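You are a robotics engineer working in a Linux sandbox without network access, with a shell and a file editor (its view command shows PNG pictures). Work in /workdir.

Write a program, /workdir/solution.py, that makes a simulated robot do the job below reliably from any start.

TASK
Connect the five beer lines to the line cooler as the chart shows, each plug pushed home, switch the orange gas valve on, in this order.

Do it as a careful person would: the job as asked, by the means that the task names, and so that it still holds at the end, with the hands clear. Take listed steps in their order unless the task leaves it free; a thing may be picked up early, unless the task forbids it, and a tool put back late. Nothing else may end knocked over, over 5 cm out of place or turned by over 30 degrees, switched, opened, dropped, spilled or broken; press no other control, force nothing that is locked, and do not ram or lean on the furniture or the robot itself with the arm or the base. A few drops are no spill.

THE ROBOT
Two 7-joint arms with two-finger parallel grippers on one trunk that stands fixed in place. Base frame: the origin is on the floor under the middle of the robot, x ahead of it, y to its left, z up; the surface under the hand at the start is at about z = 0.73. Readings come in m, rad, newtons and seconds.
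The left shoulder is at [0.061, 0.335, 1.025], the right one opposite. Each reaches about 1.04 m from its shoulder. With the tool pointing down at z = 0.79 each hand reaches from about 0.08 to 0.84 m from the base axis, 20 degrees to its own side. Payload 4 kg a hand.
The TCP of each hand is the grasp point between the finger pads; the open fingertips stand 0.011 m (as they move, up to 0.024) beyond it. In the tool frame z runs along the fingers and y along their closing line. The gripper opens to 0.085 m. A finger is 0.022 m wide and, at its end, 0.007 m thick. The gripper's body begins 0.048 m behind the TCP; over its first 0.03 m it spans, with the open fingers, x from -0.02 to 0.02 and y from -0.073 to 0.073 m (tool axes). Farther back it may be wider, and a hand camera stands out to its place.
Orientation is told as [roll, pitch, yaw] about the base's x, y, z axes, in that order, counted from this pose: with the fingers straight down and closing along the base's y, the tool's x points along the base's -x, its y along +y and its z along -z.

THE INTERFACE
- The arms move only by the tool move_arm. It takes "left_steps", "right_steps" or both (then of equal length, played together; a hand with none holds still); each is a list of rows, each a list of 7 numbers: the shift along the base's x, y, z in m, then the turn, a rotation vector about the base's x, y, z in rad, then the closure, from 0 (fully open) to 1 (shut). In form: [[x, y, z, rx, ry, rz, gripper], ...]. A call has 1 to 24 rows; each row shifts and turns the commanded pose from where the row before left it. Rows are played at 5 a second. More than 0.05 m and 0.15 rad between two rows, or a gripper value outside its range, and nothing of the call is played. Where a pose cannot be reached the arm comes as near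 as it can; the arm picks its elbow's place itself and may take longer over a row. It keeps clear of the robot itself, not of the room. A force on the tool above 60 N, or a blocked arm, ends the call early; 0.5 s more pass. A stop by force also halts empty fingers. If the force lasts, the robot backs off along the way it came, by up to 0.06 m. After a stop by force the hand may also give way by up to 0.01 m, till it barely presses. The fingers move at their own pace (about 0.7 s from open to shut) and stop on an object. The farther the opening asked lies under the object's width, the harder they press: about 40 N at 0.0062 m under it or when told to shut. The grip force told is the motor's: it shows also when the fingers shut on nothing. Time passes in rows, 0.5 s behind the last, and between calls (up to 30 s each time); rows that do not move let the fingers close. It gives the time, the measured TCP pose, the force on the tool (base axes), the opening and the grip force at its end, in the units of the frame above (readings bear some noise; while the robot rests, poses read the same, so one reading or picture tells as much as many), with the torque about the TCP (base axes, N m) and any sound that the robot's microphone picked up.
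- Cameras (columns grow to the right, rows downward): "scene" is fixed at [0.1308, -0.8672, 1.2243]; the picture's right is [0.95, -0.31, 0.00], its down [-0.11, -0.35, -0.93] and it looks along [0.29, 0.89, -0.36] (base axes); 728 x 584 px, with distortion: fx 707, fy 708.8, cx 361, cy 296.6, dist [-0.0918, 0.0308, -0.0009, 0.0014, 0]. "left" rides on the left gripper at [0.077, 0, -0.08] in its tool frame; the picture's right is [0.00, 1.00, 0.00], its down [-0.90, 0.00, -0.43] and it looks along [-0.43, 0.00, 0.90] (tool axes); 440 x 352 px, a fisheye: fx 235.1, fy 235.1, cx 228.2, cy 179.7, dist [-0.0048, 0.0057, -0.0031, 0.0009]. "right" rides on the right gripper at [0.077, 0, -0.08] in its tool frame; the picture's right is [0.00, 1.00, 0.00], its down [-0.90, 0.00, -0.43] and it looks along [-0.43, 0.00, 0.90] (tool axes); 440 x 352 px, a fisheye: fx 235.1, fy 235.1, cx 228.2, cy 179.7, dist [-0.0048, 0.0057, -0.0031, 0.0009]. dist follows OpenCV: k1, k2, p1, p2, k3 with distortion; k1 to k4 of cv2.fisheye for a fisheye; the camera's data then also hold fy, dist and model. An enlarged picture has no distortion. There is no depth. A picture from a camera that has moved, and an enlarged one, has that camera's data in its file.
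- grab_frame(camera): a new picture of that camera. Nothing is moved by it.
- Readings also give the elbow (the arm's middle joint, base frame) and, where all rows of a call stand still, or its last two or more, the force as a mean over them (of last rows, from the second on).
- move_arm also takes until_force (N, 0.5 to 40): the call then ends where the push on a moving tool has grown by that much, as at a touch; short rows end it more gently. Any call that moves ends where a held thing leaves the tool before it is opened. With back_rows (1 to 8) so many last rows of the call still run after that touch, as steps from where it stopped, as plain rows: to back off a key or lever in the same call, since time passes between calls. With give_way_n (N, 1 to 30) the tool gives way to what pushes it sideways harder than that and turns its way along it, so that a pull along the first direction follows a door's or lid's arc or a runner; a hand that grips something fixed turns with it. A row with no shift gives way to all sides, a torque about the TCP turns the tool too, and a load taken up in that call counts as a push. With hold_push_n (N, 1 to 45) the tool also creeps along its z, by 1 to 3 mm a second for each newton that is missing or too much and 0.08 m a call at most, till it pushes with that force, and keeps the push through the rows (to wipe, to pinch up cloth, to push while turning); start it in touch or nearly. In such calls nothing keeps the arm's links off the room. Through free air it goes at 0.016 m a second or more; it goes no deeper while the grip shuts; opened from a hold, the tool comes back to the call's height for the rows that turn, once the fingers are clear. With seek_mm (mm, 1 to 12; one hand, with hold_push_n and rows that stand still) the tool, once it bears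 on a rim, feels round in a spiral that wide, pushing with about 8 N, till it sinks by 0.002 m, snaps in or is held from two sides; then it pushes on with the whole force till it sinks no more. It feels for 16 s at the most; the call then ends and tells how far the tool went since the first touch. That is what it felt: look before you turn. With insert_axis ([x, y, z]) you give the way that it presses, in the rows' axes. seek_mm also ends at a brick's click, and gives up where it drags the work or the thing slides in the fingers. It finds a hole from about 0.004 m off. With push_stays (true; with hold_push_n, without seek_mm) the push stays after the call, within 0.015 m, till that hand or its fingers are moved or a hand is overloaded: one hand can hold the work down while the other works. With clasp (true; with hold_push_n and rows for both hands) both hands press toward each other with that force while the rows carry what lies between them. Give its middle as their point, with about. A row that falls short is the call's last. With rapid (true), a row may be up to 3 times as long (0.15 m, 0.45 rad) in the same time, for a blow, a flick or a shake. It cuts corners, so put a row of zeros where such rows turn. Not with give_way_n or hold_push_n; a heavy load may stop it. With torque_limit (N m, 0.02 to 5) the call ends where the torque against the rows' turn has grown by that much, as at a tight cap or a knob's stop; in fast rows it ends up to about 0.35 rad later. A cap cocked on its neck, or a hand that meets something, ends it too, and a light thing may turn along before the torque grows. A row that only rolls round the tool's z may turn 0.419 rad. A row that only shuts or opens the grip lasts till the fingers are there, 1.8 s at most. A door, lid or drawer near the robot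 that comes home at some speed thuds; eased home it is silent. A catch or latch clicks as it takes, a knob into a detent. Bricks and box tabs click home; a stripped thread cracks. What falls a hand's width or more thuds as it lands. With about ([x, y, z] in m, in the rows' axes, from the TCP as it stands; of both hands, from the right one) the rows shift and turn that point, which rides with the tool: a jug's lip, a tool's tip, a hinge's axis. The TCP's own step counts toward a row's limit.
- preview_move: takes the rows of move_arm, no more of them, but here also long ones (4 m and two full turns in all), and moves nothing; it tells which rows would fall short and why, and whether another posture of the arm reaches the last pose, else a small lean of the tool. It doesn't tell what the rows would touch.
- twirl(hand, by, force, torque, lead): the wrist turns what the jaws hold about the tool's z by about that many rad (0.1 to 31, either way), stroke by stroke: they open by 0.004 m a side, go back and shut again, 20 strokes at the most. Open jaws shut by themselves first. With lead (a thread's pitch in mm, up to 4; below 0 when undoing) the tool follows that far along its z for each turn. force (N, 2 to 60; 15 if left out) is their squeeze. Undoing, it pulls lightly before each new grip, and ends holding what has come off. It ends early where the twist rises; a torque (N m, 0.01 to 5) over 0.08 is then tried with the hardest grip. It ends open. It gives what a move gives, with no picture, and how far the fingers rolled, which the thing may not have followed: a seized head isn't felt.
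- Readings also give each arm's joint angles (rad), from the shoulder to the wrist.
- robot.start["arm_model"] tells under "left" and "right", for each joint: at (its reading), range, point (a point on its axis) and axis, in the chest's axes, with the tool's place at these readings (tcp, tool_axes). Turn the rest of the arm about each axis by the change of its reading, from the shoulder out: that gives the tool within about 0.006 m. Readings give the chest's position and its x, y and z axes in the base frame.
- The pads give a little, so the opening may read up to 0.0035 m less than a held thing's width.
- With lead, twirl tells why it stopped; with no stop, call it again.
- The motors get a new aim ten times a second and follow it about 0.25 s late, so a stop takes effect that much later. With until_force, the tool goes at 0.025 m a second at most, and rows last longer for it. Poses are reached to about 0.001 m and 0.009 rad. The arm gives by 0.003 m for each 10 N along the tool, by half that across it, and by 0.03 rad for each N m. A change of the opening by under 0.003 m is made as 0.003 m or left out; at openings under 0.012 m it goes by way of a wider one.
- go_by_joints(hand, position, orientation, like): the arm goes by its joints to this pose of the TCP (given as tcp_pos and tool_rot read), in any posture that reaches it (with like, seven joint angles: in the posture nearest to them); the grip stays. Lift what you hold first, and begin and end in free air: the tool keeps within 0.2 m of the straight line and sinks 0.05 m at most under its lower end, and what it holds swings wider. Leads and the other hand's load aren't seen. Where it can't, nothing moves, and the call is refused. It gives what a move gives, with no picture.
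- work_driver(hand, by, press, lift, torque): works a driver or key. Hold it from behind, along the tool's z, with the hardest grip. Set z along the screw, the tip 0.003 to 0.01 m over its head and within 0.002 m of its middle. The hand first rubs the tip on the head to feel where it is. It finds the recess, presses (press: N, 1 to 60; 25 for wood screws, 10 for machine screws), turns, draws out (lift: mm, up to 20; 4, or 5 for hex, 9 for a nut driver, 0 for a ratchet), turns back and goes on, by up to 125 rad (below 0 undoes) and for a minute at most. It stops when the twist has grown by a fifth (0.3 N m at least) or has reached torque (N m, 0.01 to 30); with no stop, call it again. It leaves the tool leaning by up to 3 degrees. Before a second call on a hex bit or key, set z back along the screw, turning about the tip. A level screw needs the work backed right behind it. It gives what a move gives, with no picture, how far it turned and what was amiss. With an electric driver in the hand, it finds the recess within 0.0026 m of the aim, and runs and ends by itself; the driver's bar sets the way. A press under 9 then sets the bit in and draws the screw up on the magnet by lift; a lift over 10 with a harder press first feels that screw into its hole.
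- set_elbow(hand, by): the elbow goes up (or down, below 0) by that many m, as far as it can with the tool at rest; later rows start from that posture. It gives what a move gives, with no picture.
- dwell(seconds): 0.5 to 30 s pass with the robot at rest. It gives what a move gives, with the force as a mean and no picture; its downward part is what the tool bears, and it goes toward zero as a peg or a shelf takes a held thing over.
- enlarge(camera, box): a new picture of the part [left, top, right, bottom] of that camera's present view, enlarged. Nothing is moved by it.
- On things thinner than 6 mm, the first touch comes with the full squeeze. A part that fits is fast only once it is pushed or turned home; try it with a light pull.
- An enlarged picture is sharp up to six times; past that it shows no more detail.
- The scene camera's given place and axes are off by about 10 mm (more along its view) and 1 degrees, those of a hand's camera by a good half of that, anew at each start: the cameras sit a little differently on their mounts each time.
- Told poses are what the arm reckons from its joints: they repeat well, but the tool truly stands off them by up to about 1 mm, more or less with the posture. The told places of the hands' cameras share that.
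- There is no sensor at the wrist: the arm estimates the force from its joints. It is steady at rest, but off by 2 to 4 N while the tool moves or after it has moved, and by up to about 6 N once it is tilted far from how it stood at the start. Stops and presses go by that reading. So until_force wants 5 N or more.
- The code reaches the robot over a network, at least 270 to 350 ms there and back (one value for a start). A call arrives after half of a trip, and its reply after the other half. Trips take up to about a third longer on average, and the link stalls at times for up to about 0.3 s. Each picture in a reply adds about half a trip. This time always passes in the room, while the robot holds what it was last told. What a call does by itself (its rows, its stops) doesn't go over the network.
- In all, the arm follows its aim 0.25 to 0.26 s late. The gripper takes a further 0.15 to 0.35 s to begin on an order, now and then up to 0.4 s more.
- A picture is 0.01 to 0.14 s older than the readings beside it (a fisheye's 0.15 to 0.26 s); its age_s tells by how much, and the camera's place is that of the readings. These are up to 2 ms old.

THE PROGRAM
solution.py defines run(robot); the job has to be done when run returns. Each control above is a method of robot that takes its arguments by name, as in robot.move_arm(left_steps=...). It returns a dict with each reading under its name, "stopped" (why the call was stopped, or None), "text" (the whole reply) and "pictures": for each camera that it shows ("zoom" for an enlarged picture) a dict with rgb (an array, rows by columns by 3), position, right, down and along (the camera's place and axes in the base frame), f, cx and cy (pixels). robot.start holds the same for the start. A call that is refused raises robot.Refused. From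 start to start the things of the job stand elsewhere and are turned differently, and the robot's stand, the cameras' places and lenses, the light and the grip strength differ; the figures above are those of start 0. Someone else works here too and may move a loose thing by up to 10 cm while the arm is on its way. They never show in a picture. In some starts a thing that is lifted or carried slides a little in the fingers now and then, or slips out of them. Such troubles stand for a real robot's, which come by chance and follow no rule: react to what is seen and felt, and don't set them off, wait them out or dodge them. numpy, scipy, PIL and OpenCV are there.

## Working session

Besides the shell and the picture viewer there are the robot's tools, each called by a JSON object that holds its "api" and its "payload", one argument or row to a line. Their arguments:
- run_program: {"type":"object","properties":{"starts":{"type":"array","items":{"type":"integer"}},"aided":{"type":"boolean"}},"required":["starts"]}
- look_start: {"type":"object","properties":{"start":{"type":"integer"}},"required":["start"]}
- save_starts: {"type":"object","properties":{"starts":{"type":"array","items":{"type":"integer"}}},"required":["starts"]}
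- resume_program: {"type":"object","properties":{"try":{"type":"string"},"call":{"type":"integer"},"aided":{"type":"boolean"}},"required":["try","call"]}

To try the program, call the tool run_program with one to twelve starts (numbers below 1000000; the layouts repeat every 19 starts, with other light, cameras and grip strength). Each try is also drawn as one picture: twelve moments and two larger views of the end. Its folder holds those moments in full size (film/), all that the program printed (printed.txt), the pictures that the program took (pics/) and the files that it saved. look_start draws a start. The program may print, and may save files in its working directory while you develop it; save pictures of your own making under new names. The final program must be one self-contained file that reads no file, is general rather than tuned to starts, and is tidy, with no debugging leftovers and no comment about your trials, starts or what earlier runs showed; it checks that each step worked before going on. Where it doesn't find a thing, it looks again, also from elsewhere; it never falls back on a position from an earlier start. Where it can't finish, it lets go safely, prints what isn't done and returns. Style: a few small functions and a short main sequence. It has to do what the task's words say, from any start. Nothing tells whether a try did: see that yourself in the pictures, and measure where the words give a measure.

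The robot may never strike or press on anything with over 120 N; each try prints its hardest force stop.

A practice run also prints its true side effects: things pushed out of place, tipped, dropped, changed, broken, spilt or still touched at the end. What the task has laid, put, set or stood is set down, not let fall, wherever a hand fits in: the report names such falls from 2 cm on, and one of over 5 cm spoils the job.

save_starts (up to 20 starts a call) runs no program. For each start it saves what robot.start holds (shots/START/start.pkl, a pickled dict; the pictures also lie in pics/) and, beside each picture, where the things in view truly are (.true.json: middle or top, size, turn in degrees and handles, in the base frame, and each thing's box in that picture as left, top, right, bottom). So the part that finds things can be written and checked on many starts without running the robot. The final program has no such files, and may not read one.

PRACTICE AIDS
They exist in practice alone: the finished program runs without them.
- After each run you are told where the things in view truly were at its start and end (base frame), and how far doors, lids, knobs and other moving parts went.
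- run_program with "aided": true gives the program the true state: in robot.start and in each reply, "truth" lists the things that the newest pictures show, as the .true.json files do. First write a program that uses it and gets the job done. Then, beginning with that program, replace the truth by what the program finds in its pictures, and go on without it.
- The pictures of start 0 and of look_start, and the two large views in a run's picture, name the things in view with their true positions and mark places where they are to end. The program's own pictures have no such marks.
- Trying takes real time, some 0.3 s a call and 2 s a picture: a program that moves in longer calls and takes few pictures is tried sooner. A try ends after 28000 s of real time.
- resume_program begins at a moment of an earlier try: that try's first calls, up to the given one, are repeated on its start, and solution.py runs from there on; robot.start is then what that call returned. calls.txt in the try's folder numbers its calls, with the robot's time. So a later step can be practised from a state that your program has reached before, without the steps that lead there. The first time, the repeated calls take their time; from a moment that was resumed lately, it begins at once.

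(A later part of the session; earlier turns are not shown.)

```bash
cd /workdir/src; ls -la; cat build.sh; cat a_base.py
```

```text
total 84
drwxr-xr-x 2 agent agent  4096 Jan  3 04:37 .
drwxr-xr-x 9 agent agent  4096 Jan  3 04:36 ..
-rw-r--r-- 1 agent agent 15322 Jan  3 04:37 a_base.py
-rw-r--r-- 1 agent agent 14040 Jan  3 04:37 b_cell.py
-rw-r--r-- 1 agent agent   204 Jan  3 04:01 build.sh
-rw-r--r-- 1 agent agent  4951 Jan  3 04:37 c_plugs.py
-rw-r--r-- 1 agent agent 13126 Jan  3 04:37 d_moves.py
-rw-r--r-- 1 agent agent  3720 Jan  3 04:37 dev.py
-rw-r--r-- 1 agent agent  3102 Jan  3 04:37 e_valve.py
-rw-r--r-- 1 agent agent   307 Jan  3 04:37 m_main.py
-rw-r--r-- 1 agent agent   740 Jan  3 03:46 m_survey.py
cd /workdir/src; cat a_base.py b_cell.py c_plugs.py d_moves.py $(ls e_valve.py 2>/dev/null) ${1:-m_main.py} dev.py > ../solution.py; python3 -c "import ast;ast.parse(open('/workdir/solution.py').read())"
"""Connects the five beer lines as the chart shows, then switches the gas on.

The hand cameras find the sockets (which also calibrates them), read the chart
and find each plug; a plug is measured again in the hand before it is pushed home.
Lengths are in m, angles in rad, forces in N, places in the base frame.
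"""
import itertools
from collections import namedtuple

import cv2
import numpy as np
from scipy import ndimage, optimize
from scipy.spatial.transform import Rotation

UP = np.array([0.0, 0.0, 1.0])
HUES = {"yellow": 49, "red": 3, "blue": 221, "green": 129, "purple": 293}
COLOURS = list(HUES)

# The things of the job. A plug is measured from the middle of its coloured body.
COUNTER_Z, SOCKET_HEIGHT, HOLE_RADIUS = 0.73, 0.040, 0.0042
COOLER_PITCH, RAIL_PITCH = 0.05, 0.06
PLUG_RADIUS, PLUG_FRONT, PLUG_TIP, PLUG_COLLAR = 0.0075, 0.015, 0.031, -0.021
LINE_RADIUS = 0.0025
BAR_LENGTH, BAR_PITCH = 0.117, 0.032
HANDLE_TOP, HANDLE_LENGTH, HANDLE_HEEL = 0.060, 0.068, 0.011

# The robot, in tool axes.
FINGERS_DOWN = np.diag([-1.0, 1.0, -1.0])
CAMERA_AT = np.array([0.077, 0.0, -0.08])
CAMERA_LOOKS = np.array([-0.431, 0.0, 0.902])
FINGERTIP, WRIST, FULL_GAP = 0.0237, 0.31, 0.085
LEAST_YAW = -2.0
NEAREST_WRIST, FARTHEST_WRIST = 0.25, 0.71
ELBOW_OUT = (-0.45, 0.65, -1.35, 1.95, 0.75, 1.15, 1.9)
TRAVEL_Z = 0.96

# Handling: the place of the pads along a plug, openings around it, and where it is carried and staged.
GRIP_AT, WIDE_GAP, NARROW_GAP = -0.002, 0.024, 0.019
CARRY_HEIGHT, LANE, STAGE = 0.055, 0.085, 0.041

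Pose = namedtuple("Pose", "at axes")
Plug = namedtuple("Plug", "at axis")
Box = namedtuple("Box", "at axes half")


class CannotFinish(Exception):
    """The job has to be left undone."""


# ---------------------------------------------------------------- geometry

def unit(v):
    return v / np.linalg.norm(v, axis=-1, keepdims=True)


def heading(yaw, rise=0.0):
    return np.array([np.cos(yaw) * np.cos(rise), np.sin(yaw) * np.cos(rise), np.sin(rise)])


def yaw_of(v):
    return np.arctan2(v[1], v[0])


def level_axes(yaw):
    """Columns: ahead, left and up."""
    return np.column_stack([heading(yaw), heading(yaw + np.pi / 2), UP])


def attitude(yaw, roll=0.0, lean=0.0):
    """Tool axes for fingers that lean ahead toward yaw and are rolled about that heading."""
    return Rotation.from_euler("ZXY", [yaw, roll, -lean]).as_matrix() @ FINGERS_DOWN


def angles_of(axes):
    """The inverse of attitude, with the yaw within the wrist's range."""
    yaw, roll, pitch = Rotation.from_matrix(axes @ FINGERS_DOWN).as_euler("ZXY")
    return np.array([(yaw - LEAST_YAW) % (2 * np.pi) + LEAST_YAW, roll, -pitch])


def shifted(pose, by):
    return Pose(pose.at + by, pose.axes)


def at_height(pose, z):
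    return shifted(pose, (z - pose.at[2]) * UP)


def between(start, end, step=0.04, turn=0.12):
    """Poses in even steps after start, up to end."""
    first, last = angles_of(start.axes), angles_of(end.axes)
    count = int(max(np.linalg.norm(end.at - start.at) / step, np.linalg.norm(last - first) / turn)) + 1
    return [Pose(start.at + k * (end.at - start.at), attitude(*(first + k * (last - first))))
            for k in np.arange(1, count + 1) / count]


def grid(middle, across, down, width, height, pixel):
    """The points of a flat picture of that size."""
    u = np.arange(-round(width / pixel / 2), round(width / pixel / 2) + 1) * pixel
    v = np.arange(-round(height / pixel / 2), round(height / pixel / 2) + 1) * pixel
    return middle + u[None, :, None] * across + v[:, None, None] * down


def clearance(points, boxes):
    """Each point's distance to the nearest box; below zero inside one."""
    least = np.full(points.shape[:-1], 1.0)
    for box in boxes:
        out = np.abs((points - box.at) @ box.axes) - box.half
        least = np.minimum(least, np.linalg.norm(np.maximum(out, 0), axis=-1) + np.minimum(out.max(-1), 0))
    return least


def hand_outline(gap):
    """Points on the edges of the gripper and its cameras, in tool axes."""
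    half = gap / 2
    finger = [(0.011, half + 0.007, FINGERTIP), (0.011, half + 0.012, 0.012), (0.011, half + 0.0135, -0.008),
              (0.0135, half + 0.031, -0.019), (0.0135, 0.067, -0.064), (0.0135, 0.067, -0.075)]
    knuckle = [(0.0195, half + 0.016, -0.011), (0.0195, 0.02, -0.08), (0.03, 0.03, -0.098),
               (0.034, 0.034, -0.3)]
    lamp = [(-0.06, 0.02, -0.083), (-0.06, 0.02, -0.12)]
    camera = [(0.06, 0.02, -0.068), (0.098, 0.02, -0.078), (0.098, 0.02, -0.11), (0.085, 0.046, -0.135)]
    points = []
    for edge, sides in ((finger, (1, -1)), (knuckle, (1, -1)), (lamp, (1,)), (camera, (1,))):
        line = np.vstack([np.linspace(a, b, int(np.linalg.norm(np.subtract(a, b)) / 0.012) + 2)
                          for a, b in zip(edge, edge[1:])])
        points += [line * (x, y, 1) for x in sides for y in (1, -1)]
    return np.vstack(points)


# ---------------------------------------------------------------- pictures

class View:
    """A picture of a hand camera; mount is that camera's shift and turn off its told place."""

    def __init__(self, picture, tool_axes, mount):
        self.picture, self.tool_axes = picture, tool_axes
        self.rgb = picture["rgb"].astype(np.float32)
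        self.focal = np.array([picture["f"], picture.get("fy", picture["f"])])
        self.middle = np.array([picture["cx"], picture["cy"]])
        self.remount(mount)

    def remount(self, mount):
        turn = Rotation.from_rotvec(self.tool_axes @ mount[3:]).as_matrix()
        self.origin = self.picture["position"] + self.tool_axes @ mount[:3]
        self.axes = turn @ np.column_stack([self.picture[k] for k in ("right", "down", "along")])

    def radius(self, angle):
        """How far out in the picture a ray at that angle to the lens's axis lies."""
        if self.picture.get("model") != "fisheye":
            return np.tan(np.minimum(angle, 1.5))
        return angle * np.polyval([*self.picture["dist"][::-1], 1], np.minimum(angle, 1.5) ** 2)

    def project(self, points):
        seen = (points - self.origin) @ self.axes
        out = np.hypot(seen[..., 0], seen[..., 1]) + 1e-12
        return seen[..., :2] * (self.radius(np.arctan2(out, seen[..., 2])) / out)[..., None] * self.focal + self.middle

    def rays(self, pixels):
        flat = (np.asarray(pixels) - self.middle) / self.focal
        out = np.linalg.norm(flat, axis=-1, keepdims=True) + 1e-12
        table = np.linspace(0, 1.45, 2000)
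        angle = np.interp(out, self.radius(table), table)
        return np.concatenate([flat / out * np.sin(angle), np.cos(angle)], -1) @ self.axes.T

    def on_plane(self, pixels, point, normal):
        rays = self.rays(pixels)
        return self.origin + rays * (((point - self.origin) @ normal) / (rays @ normal))[..., None]

    def warp(self, image, points):
        """What image, laid over this picture, shows at a grid of points."""
        pixels = self.project(points).astype(np.float32)
        return cv2.remap(image, pixels[..., 0], pixels[..., 1], cv2.INTER_LINEAR)

    def plan(self, image, height):
        """The image as a map of the level plane at that height, and the map's points."""
        points = grid(np.r_[self.origin[:2], height], *np.eye(3)[:2], 0.72, 0.72, 0.001)
        return self.warp(image, points), points

    def grey(self):
        return self.rgb.mean(-1)

    def tint(self, hue, spread=16):
        """For each pixel, from 0 to 1, how surely it has that hue; a blurred edge is cut at about half."""
        red, green, blue = np.moveaxis(cv2.GaussianBlur(self.rgb, (0, 0), 0.5), -1, 0)
        a, b = red - (green + blue) / 2, (green - blue) * 0.866
        off = np.abs((np.degrees(np.arctan2(b, a)) - hue + 180) % 360 - 180)
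        chroma = np.hypot(a, b) * np.clip((spread + 4 - off) / 8, 0, 1)
        strength = chroma / (np.maximum(np.maximum(red, green), blue) + 10)
        share = chroma / (cv2.dilate(chroma, np.ones((7, 7))) + 1)
        return np.clip(np.minimum((strength - 0.14) / 0.16, (share - 0.25) / 0.35), 0, 1).astype(np.float32)

    def colour(self, name):
        return self.tint(HUES[name], 16 if name in ("yellow", "red") else 26)


def blobs(mask, least):
    """The pixels (column, row) of each patch of the mask with at least that area."""
    labels, _ = ndimage.label(mask)
    found = []
    for number, (rows, columns) in enumerate(ndimage.find_objects(labels), 1):
        pixels = np.argwhere(labels[rows, columns] == number)[:, ::-1] + (columns.start, rows.start)
        if len(pixels) >= least:
            found.append(pixels)
    return found


def bar_of(points):
    """The two ends and the width of the bar that flat points fill."""
    middle = points.mean(0)
    spread, directions = np.linalg.eigh(np.cov(points.T))
    width, length = np.sqrt(12 * np.maximum(spread, 0))
    return middle + np.outer([-0.5, 0.5], directions[:, 1] * length), width


def matches(plan, points, stencil, least):
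    """Yields the place, yaw and score of each spot of a plan (1 px a mm) that fits the stencil, best first.

    The stencil lists strips: from and to along the thing, the distances to either side (mm), and a weight.
    """
    places, weights = [], []
    for first, last, asides, weight in stencil:
        strip = list(itertools.product(range(first, last + 1, 2), {*asides, *(-v for v in asides)}))
        places += strip
        weights += [weight / len(strip)] * len(strip)
    thick = (cv2.blur(plan, (9, 9)) > 0.75) & (cv2.blur(plan, (41, 41)) < 0.75)
    seeds = np.argwhere(thick[50:-50, 50:-50]) + 50
    yaws = np.linspace(-np.pi, np.pi, 120, endpoint=False)
    offsets = [np.round(places @ level_axes(yaw)[1::-1, :2].T).astype(int) for yaw in yaws]
    scores = np.array([plan[seeds[:, :1] + offset[:, 0], seeds[:, 1:] + offset[:, 1]] @ weights for offset in offsets])
    while scores.size and scores.max() > least:
        turn, seed = np.unravel_index(scores.argmax(), scores.shape)
        at = points[tuple(seeds[seed])]
        yield at, yaws[turn], scores.max()
        scores[:, (np.abs((points[tuple(seeds.T)] - at) @ level_axes(yaws[turn])) < (0.025, 0.0095, 1)).all(1)] = 0


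# ---------------------------------------------------------------- the hands

class Hand:
    """One arm with its gripper and camera."""

    def __init__(self, robot, name):
        self.robot, self.name, self.reply = robot, name, robot.start
        self.shoulder = np.add(robot.start["chest position"], robot.start["arm_model"][name]["point"][1])
        self.aim, self.opening, self.mount = self.pose, FULL_GAP, np.zeros(6)

    @property
    def pose(self):
        turn = Rotation.from_euler("xyz", self.reply[self.name + "_tool_rot"]).as_matrix()
        return Pose(np.array(self.reply[self.name + "_tcp_pos"]), turn @ FINGERS_DOWN)

    @property
    def force(self):
        return np.array(self.reply[self.name + "_wrist_force"])

    @property
    def gap(self):
        return self.reply[self.name + "_finger_gap"]

    def eased(self, pose):
        """The pose, tilted as little as brings the wrist within the arm's range."""
        way = self.shoulder - pose.at
        span, back = np.linalg.norm(way), -pose.axes[:, 2]
        limits = (span ** 2 + WRIST ** 2 - np.square([NEAREST_WRIST, FARTHEST_WRIST])) / (2 * span * WRIST)
        angle = np.arccos(back @ way / span)
        tilt = np.clip(angle, *np.arccos(np.clip(limits, -1, 1))) - angle
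        return Pose(pose.at, Rotation.from_rotvec(unit(np.cross(way, back)) * tilt).as_matrix() @ pose.axes)

    def reaches(self, *poses):
        return all(NEAREST_WRIST <= np.linalg.norm(pose.at - WRIST * pose.axes[:, 2] - self.shoulder) <= FARTHEST_WRIST
                   for pose in poses)

    def play(self, poses, **options):
        """Steps the aim through the poses. False if the robot stopped on the way."""
        rows = []
        for pose in poses:
            step = np.r_[pose.at - self.aim.at, Rotation.from_matrix(pose.axes @ self.aim.axes.T).as_rotvec()]
            count = int(max(np.linalg.norm(step[:3]) / 0.048, np.linalg.norm(step[3:]) / 0.145)) + 1
            rows += [[float(v) for v in (*step / count, 1 - self.opening / FULL_GAP)]] * count
            self.aim = pose
        for first in range(0, len(rows), 24):
            self.reply = self.robot.move_arm(**{self.name + "_steps": rows[first:first + 24]}, **options)
            if self.reply["stopped"] or "out of reach" in self.reply["text"]:
                self.aim = self.pose
            if self.reply["stopped"]:
                return False
        return True

    def move(self, *goals, guard=None, step=0.04, settle=False):
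        """Goes by way of the goals; with guard, until the force has grown by that much. True on arrival.

        With settle it comes to rest in free air, and later steps count from where it then truly is.
        """
        poses = []
        for start, end in zip((self.aim,) + goals, goals):
            poses += [self.eased(pose) for pose in between(start, end, step)]
        done = self.play(poses + poses[-1:] * (2 * settle), **({"until_force": guard} if guard else {}))
        if settle:
            self.aim = self.pose
        return done and np.linalg.norm(self.pose.at - goals[-1].at) < 0.006

    def rearrange(self, pose):
        """Goes to a pose in free air and takes up a posture with the elbow up and out."""
        turn = Rotation.from_matrix(pose.axes @ FINGERS_DOWN).as_euler("xyz")
        try:
            self.reply = self.robot.go_by_joints(hand=self.name, position=pose.at.tolist(), orientation=turn.tolist(),
                                                 like=list(ELBOW_OUT))
            self.aim = self.pose
        except self.robot.Refused:
            self.move(pose)

    def grip(self, opening):
        self.opening = opening
        self.play([self.aim] * 3)

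    def look(self, target=None, size=0.0):
        """A picture; with a target, one enlarged to about that size around it."""
        if target is None:
            picture = self.robot.grab_frame(camera=self.name)["pictures"][self.name]
            return View(picture, self.pose.axes, self.mount)
        pose, lens = self.pose, self.robot.start["pictures"][self.name]
        seen = (target - pose.at) @ pose.axes - CAMERA_AT - self.mount[:3]
        seen = seen @ np.column_stack([(0, 1, 0), np.cross(CAMERA_LOOKS, (0, 1, 0)), CAMERA_LOOKS])
        out = np.hypot(*seen[:2]) + 1e-9
        pixel = seen[:2] / out * np.arctan2(out, seen[2]) * lens["f"] + (lens["cx"], lens["cy"])
        frame = np.array(lens["rgb"].shape[1::-1])
        half = min(np.arctan2(size / 2, np.linalg.norm(seen)) * lens["f"], frame[1] / 2)
        pixel = np.clip(pixel, half, frame - half)
        box = [int(v) for v in (*(pixel - half), *(pixel + half))]
        return View(self.robot.enlarge(camera=self.name, box=box)["pictures"]["zoom"], pose.axes, self.mount)


def facing(target, axes, distance):
    """The pose with those axes in which the hand camera looks at the target from that distance."""
    return Pose(target - axes @ (CAMERA_AT + distance * CAMERA_LOOKS), axes)


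def overhead(target, axes, height):
    """The pose with those axes in which the hand camera is that high over the target."""
    return Pose(target + height * UP - axes @ CAMERA_AT, axes)
```

```bash
cd /workdir/src; cat b_cell.py; cat c_plugs.py
```

```text
# ---------------------------------------------------------------- the sockets

class Row:
    """Five sockets side by side in an upright face, counted from the left."""

    def __init__(self, middle, yaw, pitch):
        self.middle, self.yaw, self.pitch = middle, yaw, pitch
        self.sightings = []

    @property
    def inward(self):
        return heading(self.yaw)

    @property
    def left(self):
        return heading(self.yaw + np.pi / 2)

    @property
    def holes(self):
        return self.middle + np.outer(2 - np.arange(5), self.left * self.pitch)

    def box(self, middle, half):
        """A box placed in the row's own axes: inward, left and up."""
        return Box(self.middle + level_axes(self.yaw) @ middle, level_axes(self.yaw), np.array(half))

    def signs(self, view, image, width):
        """What stands over each socket, seen from straight ahead."""
        return [view.warp(image, grid(hole + 0.0205 * UP, -self.left, -UP, width, 0.026, 0.0005))
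                for hole in self.holes]


def dark_spots(view, size):
    """The pixels at the middles of dark, oval spots of about that size on a light ground."""
    grey = view.grey()
    ground = cv2.morphologyEx(grey, cv2.MORPH_CLOSE, np.ones((int(size) * 2 + 3,) * 2, np.uint8))
    dark = 1 - grey / np.maximum(ground, 1)
    spots = []
    for pixels in blobs((dark > 0.4) & (ground > 35), max(4, 0.12 * size ** 2)):
        spread = np.linalg.eigvalsh(np.cov(pixels.T, bias=True)) + 1 / 12
        filled = len(pixels) / (4 * np.pi * np.sqrt(spread.prod()))
        if filled > 0.92 and spread[1] < 6 * spread[0] and 4 * np.sqrt(spread[1]) < 1.9 * size:
            spots.append(np.average(pixels, 0, dark[pixels[:, 1], pixels[:, 0]] - 0.35))
    return np.reshape(spots, (-1, 2))


def spot_row(view, pitch):
    """The row of sockets with that pitch, or None if the view doesn't show it."""
    spots = dark_spots(view, 2 * HOLE_RADIUS * view.focal[0] / 0.4)
    spots = spots[view.rays(spots)[:, 2] < -0.2]
    points = view.on_plane(spots, (COUNTER_Z + SOCKET_HEIGHT) * UP, UP)
    best, least = None, 0.009
    for a, b in itertools.combinations(points, 2):
        scale = 4 * pitch / np.linalg.norm(a - b)
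        if abs(scale - 1) < 0.085 and abs(a[1] - b[1]) > abs(a[0] - b[0]):
            misses = [np.linalg.norm(points - (a + k * (b - a)), axis=1).min() for k in (0.25, 0.5, 0.75)]
            cost = np.minimum(misses, 0.005).sum() + 0.02 * abs(scale - 1)
            if cost < least:
                yaw = yaw_of(np.cross((a - b) * np.sign(a[1] - b[1]), UP))
                best, least = Row((a + b) / 2, yaw, pitch), cost
    return best


def sight_holes(view, row):
    """The numbers and the pixels of the row's holes that the view shows."""
    spots = dark_spots(view, 2 * HOLE_RADIUS * view.focal[0] / np.linalg.norm(row.middle - view.origin))
    offsets = view.on_plane(spots, row.middle, row.inward)[:, None] - row.holes
    best, most = (np.zeros(0, int), np.zeros((0, 2))), 2.0
    for offset in offsets[np.linalg.norm(offsets, axis=-1) < 0.024]:
        spot, number = np.nonzero(np.linalg.norm(offsets - offset, axis=-1) < 0.009)
        votes = len(set(number)) - np.linalg.norm(offset) / 0.015
        if len(number) >= 3 and votes + 1 > most:
            best, most = (number, spots[spot]), votes + 1
    return best


def adjust(rows, hands):
    """Fits the rows' places and the cameras' mounts to all sightings of the holes."""
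    def misses(values):
        for hand, mount in zip(hands, values[:12].reshape(2, 6)):
            hand.mount = mount.copy()
        found = [values[:12] / np.tile([0.02] * 3 + [0.03] * 3, 2)]
        for row, place, guess in zip(rows, values[12:].reshape(-1, 4), start[12:].reshape(-1, 4)):
            row.middle, row.yaw = place[:3].copy(), place[3]
            found.append((place - guess) / (0.1, 0.1, 0.02, 0.2))
            for hand, view, numbers, pixels in row.sightings:
                view.remount(hand.mount)
                found.append((view.project(row.holes[numbers]) - pixels).ravel())
        return np.concatenate(found)

    start = np.concatenate([hand.mount for hand in hands] + [[*row.middle, row.yaw] for row in rows])
    misses(optimize.least_squares(misses, start, loss="soft_l1", f_scale=0.7, x_scale=0.01).x)


class Cell:
    """What is known of the workplace: the hands, the two rows of sockets and what stands in the way."""

    def __init__(self, robot):
        self.left, self.right = self.hands = Hand(robot, "left"), Hand(robot, "right")
        self.cooler = self.rail = self.valve = None
        self.fixtures, self.seated, self.last_seen = [], set(), {}

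    @property
    def counter(self):
        return (self.cooler.middle[2] + self.rail.middle[2]) / 2 - SOCKET_HEIGHT

    @property
    def obstacles(self):
        cooler = [self.cooler.box((0.07, 0, 0), (0.07, 0.134, 0.06))]
        rail = [self.rail.box((0.03, 0, 0), (0.03, 0.154, 0.031)),
                self.rail.box((0.03, 0, 0), (0.022, 0.142, 0.148))]
        plugs = [s.row.box((-0.018, (2 - s.number) * s.row.pitch, 0), (0.018, 0.008, 0.008)) for s in self.seated]
        return cooler + rail + plugs + self.fixtures

    def room(self, poses, gap=0.025):
        """The least distance between a hand in these poses and the obstacles."""
        outline = hand_outline(gap)
        return clearance(np.array([pose.at + outline @ pose.axes.T for pose in poses]), self.obstacles).min()

    def travel(self, hand, goal):
        """Moves the empty hand to the goal, as high as it takes to clear everything. True on arrival."""
        for z in (self.counter + 0.075, self.counter + 0.14, TRAVEL_Z):
            way = [hand.aim, *(at_height(pose, max(z, pose.at[2])) for pose in (hand.aim, goal)), goal]
            crossing = [hand.eased(pose) for pose in between(way[1], way[2], 0.02)]
            if self.room(crossing, hand.opening) > min(0.015, self.room(way[1:3], hand.opening) - 0.001):
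                break
        return hand.move(*way[1:], settle=True)


def find_row(hand, pitch, side):
    """Looks along the counter, from that side on, for the row with that pitch."""
    for y, yaw, x in ((0.16, 0, 0.37), (0.08, 0.2, 0.34), (0.22, -0.15, 0.42), (0.0, 0, 0.42), (0.3, 0.2, 0.42)):
        hand.move(Pose(np.array([x, side * y, TRAVEL_Z]), attitude(side * yaw, lean=0.42)), settle=True)
        row = spot_row(hand.look(hand.pose.at + hand.pose.axes @ (CAMERA_AT + CAMERA_LOOKS), 1.3), pitch)
        if row:
            return row
    raise CannotFinish("the sockets were not found")


def survey_row(cell, hand, row, wanted=4):
    """Sights the row's holes from several sides, which also calibrates the hand's camera."""
    angles = ((0, 0, 0.3), (0, 0.45, 0.4), (0.5, 0, 0.45), (0, 0, 0.75), (-0.5, 0, 0.45), (0, -0.45, 0.4),
              (0.3, 0.3, 0.6), (-0.3, -0.3, 0.6), (0.3, 0, 0.2), (-0.3, 0, 0.2))
    for yaw, roll, lean in angles:
        pose = facing(row.middle + 0.012 * UP, attitude(row.yaw + yaw, roll, lean), 0.23)
        if wanted and hand.reaches(pose) and cell.room([pose], FULL_GAP) > 0.02 and cell.travel(hand, pose):
            view = hand.look()
            numbers, pixels = sight_holes(view, row)
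            if len(numbers):
                row.sightings.append((hand, view, numbers, pixels))
                adjust([cell.cooler, cell.rail], cell.hands)
                wanted -= 1
    if wanted > 1:
        raise CannotFinish("the sockets could not be measured")


def resting(hand, side):
    """A pose high over the counter: on the hand's own side, or with side -1 toward the other's."""
    return Pose(hand.shoulder + (0.32, side * np.sign(hand.shoulder[1]) * 0.16, 0.0), attitude(0))


def survey(cell):
    left, right = cell.hands
    left.rearrange(resting(left, -1))
    right.rearrange(resting(right, -1))
    cell.cooler, cell.rail = find_row(left, COOLER_PITCH, 1), find_row(right, RAIL_PITCH, -1)
    survey_row(cell, right, cell.rail)
    cell.valve = find_valve(cell)
    cell.fixtures.append(Box(cell.valve.pivot + 0.023 * heading(cell.valve.yaw) - 0.03 * UP, level_axes(cell.valve.yaw),
                             np.array([0.036, 0.012, 0.031])))
    cell.travel(right, resting(right, 1))
    survey_row(cell, left, cell.rail)
    survey_row(cell, left, cell.cooler)


# ---------------------------------------------------------------- the chart

class Socket(namedtuple("Socket", "row number colour")):
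    @property
    def hole(self):
        return self.row.holes[self.number]

    def plug(self, short=0.0):
        """A plug in line with this socket and that far short of home."""
        return Plug(self.hole - (PLUG_FRONT + short) * self.row.inward, self.row.inward)


def chart_point(along, row):
    """Flat chart coordinates: along the bars from their middle, and down from the top bar."""
    return np.stack(np.broadcast_arrays(along, np.multiply(row, BAR_PITCH)), -1).astype(np.float32)


def through(homography, points):
    return cv2.perspectiveTransform(points.reshape(1, -1, 2), homography).reshape(points.shape)


def spot_chart(view):
    """The homography from the chart to the picture and the bars' colours from the top, or None."""
    tints = np.dstack([view.colour(name) for name in COLOURS])
    bars = []
    for layer in np.moveaxis(tints, -1, 0):
        for pixels in blobs(layer > 0.5, 50):
            ends, width = bar_of(pixels)
            length = np.linalg.norm(ends[1] - ends[0])
            if 5 * width < length < 25 * width and len(pixels) > 0.8 * length * width:
                rays = view.rays(ends)
                bars.append(ends if np.cross(rays[0], rays[1])[2] < 0 else ends[::-1])

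    def shares(rows):
        u, v = np.round(through(homography, chart_point(np.linspace(-0.45, 0.45, 15) * BAR_LENGTH, rows[:, None]))).T
        return tints[v.clip(0, len(tints) - 1).astype(int), u.clip(0, tints.shape[1] - 1).astype(int)].mean(0)

    best, most = None, 3.3
    for upper, lower in itertools.permutations(bars, 2):
        if view.rays(upper)[:, 2].sum() < view.rays(lower)[:, 2].sum():
            continue
        for first, second in itertools.combinations(range(5), 2):
            corners = chart_point(np.array([-0.5, 0.5, -0.5, 0.5]) * BAR_LENGTH, [first, first, second, second])
            homography = cv2.getPerspectiveTransform(corners, np.vstack([upper, lower]).astype(np.float32))
            on_bars = shares(np.arange(5.0))
            rows, colours = optimize.linear_sum_assignment(-on_bars)
            score = on_bars[rows, colours].sum() - shares(np.arange(4) + 0.5).sum() + 0.1 * (second - first)
            if score > most and on_bars[rows, colours].min() > 0.4:
                best, most = (homography, [COLOURS[k] for k in colours]), score
    return best


def chart_box(view, homography):
    """The chart as an obstacle, placed by the size of its bars in the view."""
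    flat = chart_point(np.array([-0.5, 0.5, -0.5, 0.5]) * BAR_LENGTH, [0, 0, 4, 4])
    rays = view.rays(through(homography, flat)) @ view.axes
    _, turn, shift = cv2.solvePnP(np.c_[flat, np.zeros(4)], rays[:, :2] / rays[:, 2:], np.eye(3), None,
                                  flags=cv2.SOLVEPNP_IPPE)
    axes = view.axes @ cv2.Rodrigues(turn)[0]
    middle = view.origin + view.axes @ shift.ravel() + axes @ (-0.013, 0.045, 0.04)
    return Box(middle, axes, np.array([0.148, 0.125, 0.046]))


def match_numerals(cell, view, homography):
    """For each bar, the cooler port under the numeral that stands beside the bar; None if unclear."""
    signs = np.median([cell.cooler.signs(seen, seen.grey(), 0.02) for _, seen, _, _ in cell.cooler.sightings], 0)
    likeness = np.zeros((5, 5))
    for bar in range(5):
        for pixel in (0.00058, 0.00063, 0.00068):
            flat = grid(chart_point(0.705 * BAR_LENGTH, bar), np.array([1, 0]), np.array([0, 1]), 0.04, 0.046, pixel)
            pixels = through(homography, flat.astype(np.float32))
            patch = cv2.remap(view.grey(), pixels[..., 0], pixels[..., 1], cv2.INTER_LINEAR)
            scores = [cv2.matchTemplate(patch, sign.astype(np.float32), cv2.TM_CCOEFF_NORMED).max() for sign in signs]
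            likeness[bar] = np.maximum(likeness[bar], scores)
    ranked = sorted((likeness[range(5), ports].sum(), ports) for ports in itertools.permutations(range(5)))
    return ranked[-1][1] if ranked[-1][0] > max(3.0, ranked[-2][0] + 0.15) else None


def outlet_numbers(rail):
    """For each colour, the fob outlet under the label of that colour."""
    shares = np.mean([[np.mean(rail.signs(view, view.colour(name), 0.05), (1, 2)) for name in COLOURS]
                      for _, view, _, _ in rail.sightings], 0)
    colours, numbers = optimize.linear_sum_assignment(-shares)
    if shares[colours, numbers].min() < 0.1:
        raise CannotFinish("the labels of the fob outlets could not be read")
    return dict(zip(COLOURS, numbers))


def read_chart(cell):
    """The ten sockets, line by line from the cooler port nearest to the rail: its outlet, then its port."""
    hand, row, outlets = cell.left, cell.cooler, outlet_numbers(cell.rail)
    for side, yaw, back in ((0.2, 0.35, 0.13), (0.3, 0.1, 0.1), (0.1, 0.7, 0.1), (0, 0, 0.15), (-0.4, 0, 0.15)):
        pose = at_height(Pose(row.middle + side * row.left - back * row.inward, attitude(row.yaw + yaw, lean=0.6)), 1.0)
        cell.travel(hand, pose)
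        view = hand.look()
        chart = spot_chart(view)
        if chart:
            view = hand.look(chart_box(view, chart[0]).at, 0.36)
            chart = spot_chart(view)
        ports = chart and match_numerals(cell, view, chart[0])
        if ports:
            cell.fixtures.append(chart_box(view, chart[0]))
            lines = sorted(zip(ports, chart[1]), key=lambda line: np.linalg.norm(row.holes[line[0]] - cell.rail.middle))
            return [socket for port, colour in lines
                    for socket in (Socket(cell.rail, outlets[colour], colour), Socket(row, port, colour))]
    raise CannotFinish("the chart could not be read")


# ---------------------------------------------------------------- seeing plugs

# Colour on a plug's body and line; none beside them, on its tip or on its collar.
PLUG_STENCIL = ((-12, 12, (0, 3, 5), 1.0), (-30, -24, (0, 1), 0.3), (-12, 12, (11,), -0.3), (-30, -20, (7,), -0.2),
                (19, 31, (0, 2, 5), -0.6), (-19, -17, (0, 2, 4), -0.2))


def hidden(cell, view, point):
    """Whether an obstacle stands between the camera and the point."""
    return clearance(np.linspace(point, view.origin, 150), cell.obstacles).min() < 0.001


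def spot_plugs(cell, view, colour):
    """The loose plugs of that colour that the view shows, taken to lie on the counter."""
    plugs = []
    for at, yaw, score in matches(*view.plan(view.colour(colour), cell.counter + PLUG_RADIUS), PLUG_STENCIL, 0.85):
        if not hidden(cell, view, at):
            plug, misfit = fit_plug([view], colour, Plug(at, heading(yaw)), np.eye(3), (0.003, 0.003, 0, 0, 0, 0.1))
            if score - 2 * misfit > 0.75:
                plugs.append(plug)
    return plugs


def sketch(plug, origin, rays, blur, bleed):
    """How much of the plug's colour each ray would meet, and where it passes the plug: along it and aside."""
    slant = rays @ plug.axis
    sine = np.sqrt(1 - slant ** 2)
    offset = origin - plug.at
    aside = np.abs(np.cross(rays, plug.axis) @ offset) / sine
    along = (offset @ plug.axis - slant * (rays @ offset)) / sine ** 2
    parts = [(PLUG_FRONT, PLUG_TIP, 0.004, 0), (-PLUG_FRONT, PLUG_FRONT, 0.97 * PLUG_RADIUS, 1),
             (PLUG_COLLAR, -PLUG_FRONT, 0.005, 0), (PLUG_COLLAR - 0.01, PLUG_COLLAR, LINE_RADIUS, 1)]
    parts.sort(key=lambda part: -max(part[0] - offset @ plug.axis, offset @ plug.axis - part[1]))
    colour = np.zeros(len(rays))
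    for first, last, radius, coloured in parts:
        chord = np.abs(slant) * np.sqrt(np.maximum(radius ** 2 - aside ** 2, 0))
        inside = np.minimum(radius - aside, np.minimum(along - first, last - along) * sine + chord)
        colour += (coloured - colour) * np.clip(0.5 + (inside + (2 * coloured - 1) * bleed) / blur, 0, 1)
    return colour, along, aside


def fit_plug(views, colour, guess, axes, spread, strip=PLUG_RADIUS + 0.002):
    """The plug that best explains the views, and how ill it does so (0 to 1).

    It may differ from the guess by about spread: three shifts along the columns of axes, then three turns about them.
    Only what lies within strip of its axis counts.
    """
    def varied(values):
        change = values[:6] * spread
        return Plug(guess.at + axes @ change[:3], Rotation.from_rotvec(axes @ change[3:]).apply(guess.axis))

    def misses(values):
        found = [(sketch(varied(values), origin, rays, blur, 0.0002 * values[6])[0] - seen) * 0.6
                 for origin, rays, seen in samples]
        return np.concatenate([*found, values])

    tints, values = [view.colour(colour) for view in views], np.zeros(7)
    for blur in (0.005, 0.0025, 0.0012):
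        plug, samples = varied(values), []
        for view, tint in zip(views, tints):
            across = unit(np.cross(plug.axis, plug.at - view.origin))
            points = grid(plug.at, across, unit(np.cross(plug.at - view.origin, across)), 0.028, 0.07, 0.0005)
            seen = cv2.GaussianBlur(view.warp(tint, points), (0, 0), 0.25 * blur / 0.0005).ravel()
            rays = unit(points.reshape(-1, 3) - view.origin)
            _, along, aside = sketch(plug, view.origin, rays, blur, 0)
            near = (aside < strip) & (along > PLUG_COLLAR - 0.004) & (along < PLUG_TIP + 0.003)
            samples.append((view.origin, rays[near], seen[near]))
        result = optimize.least_squares(misses, values, max_nfev=25)
        values = result.x
    return varied(values), np.abs(result.fun[:-7]).mean() / 0.6


class Sighting:
    """What one view shows on the counter: the loose plugs by colour, and where anything lies."""

    def __init__(self, cell, view):
        self.view, self.height = view, cell.counter + PLUG_RADIUS
        self.plugs = {colour: spot_plugs(cell, view, colour) for colour in COLOURS}
        self.taken = np.max([view.colour(colour) for colour in COLOURS], 0)
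        for colour, plugs in self.plugs.items():
            for plug in plugs:
                ends = view.project(plug.at + np.outer([PLUG_COLLAR + 0.004, PLUG_TIP - 0.004], plug.axis))
                width = 0.008 * view.focal[0] / np.linalg.norm(plug.at - view.origin)
                cv2.line(self.taken, *np.round(ends).astype(int).tolist(), 1.0, max(1, round(width)))
            if plugs:
                cell.last_seen[colour] = np.mean([plug.at for plug in plugs], 0)

    def clutter(self, middle, yaw, length, width):
        """The share of that patch of the counter on which something lies."""
        points = grid(np.r_[middle[:2], self.height], *level_axes(yaw).T[:2], length, width, 0.001)
        return self.view.warp(self.taken, points).mean()
```

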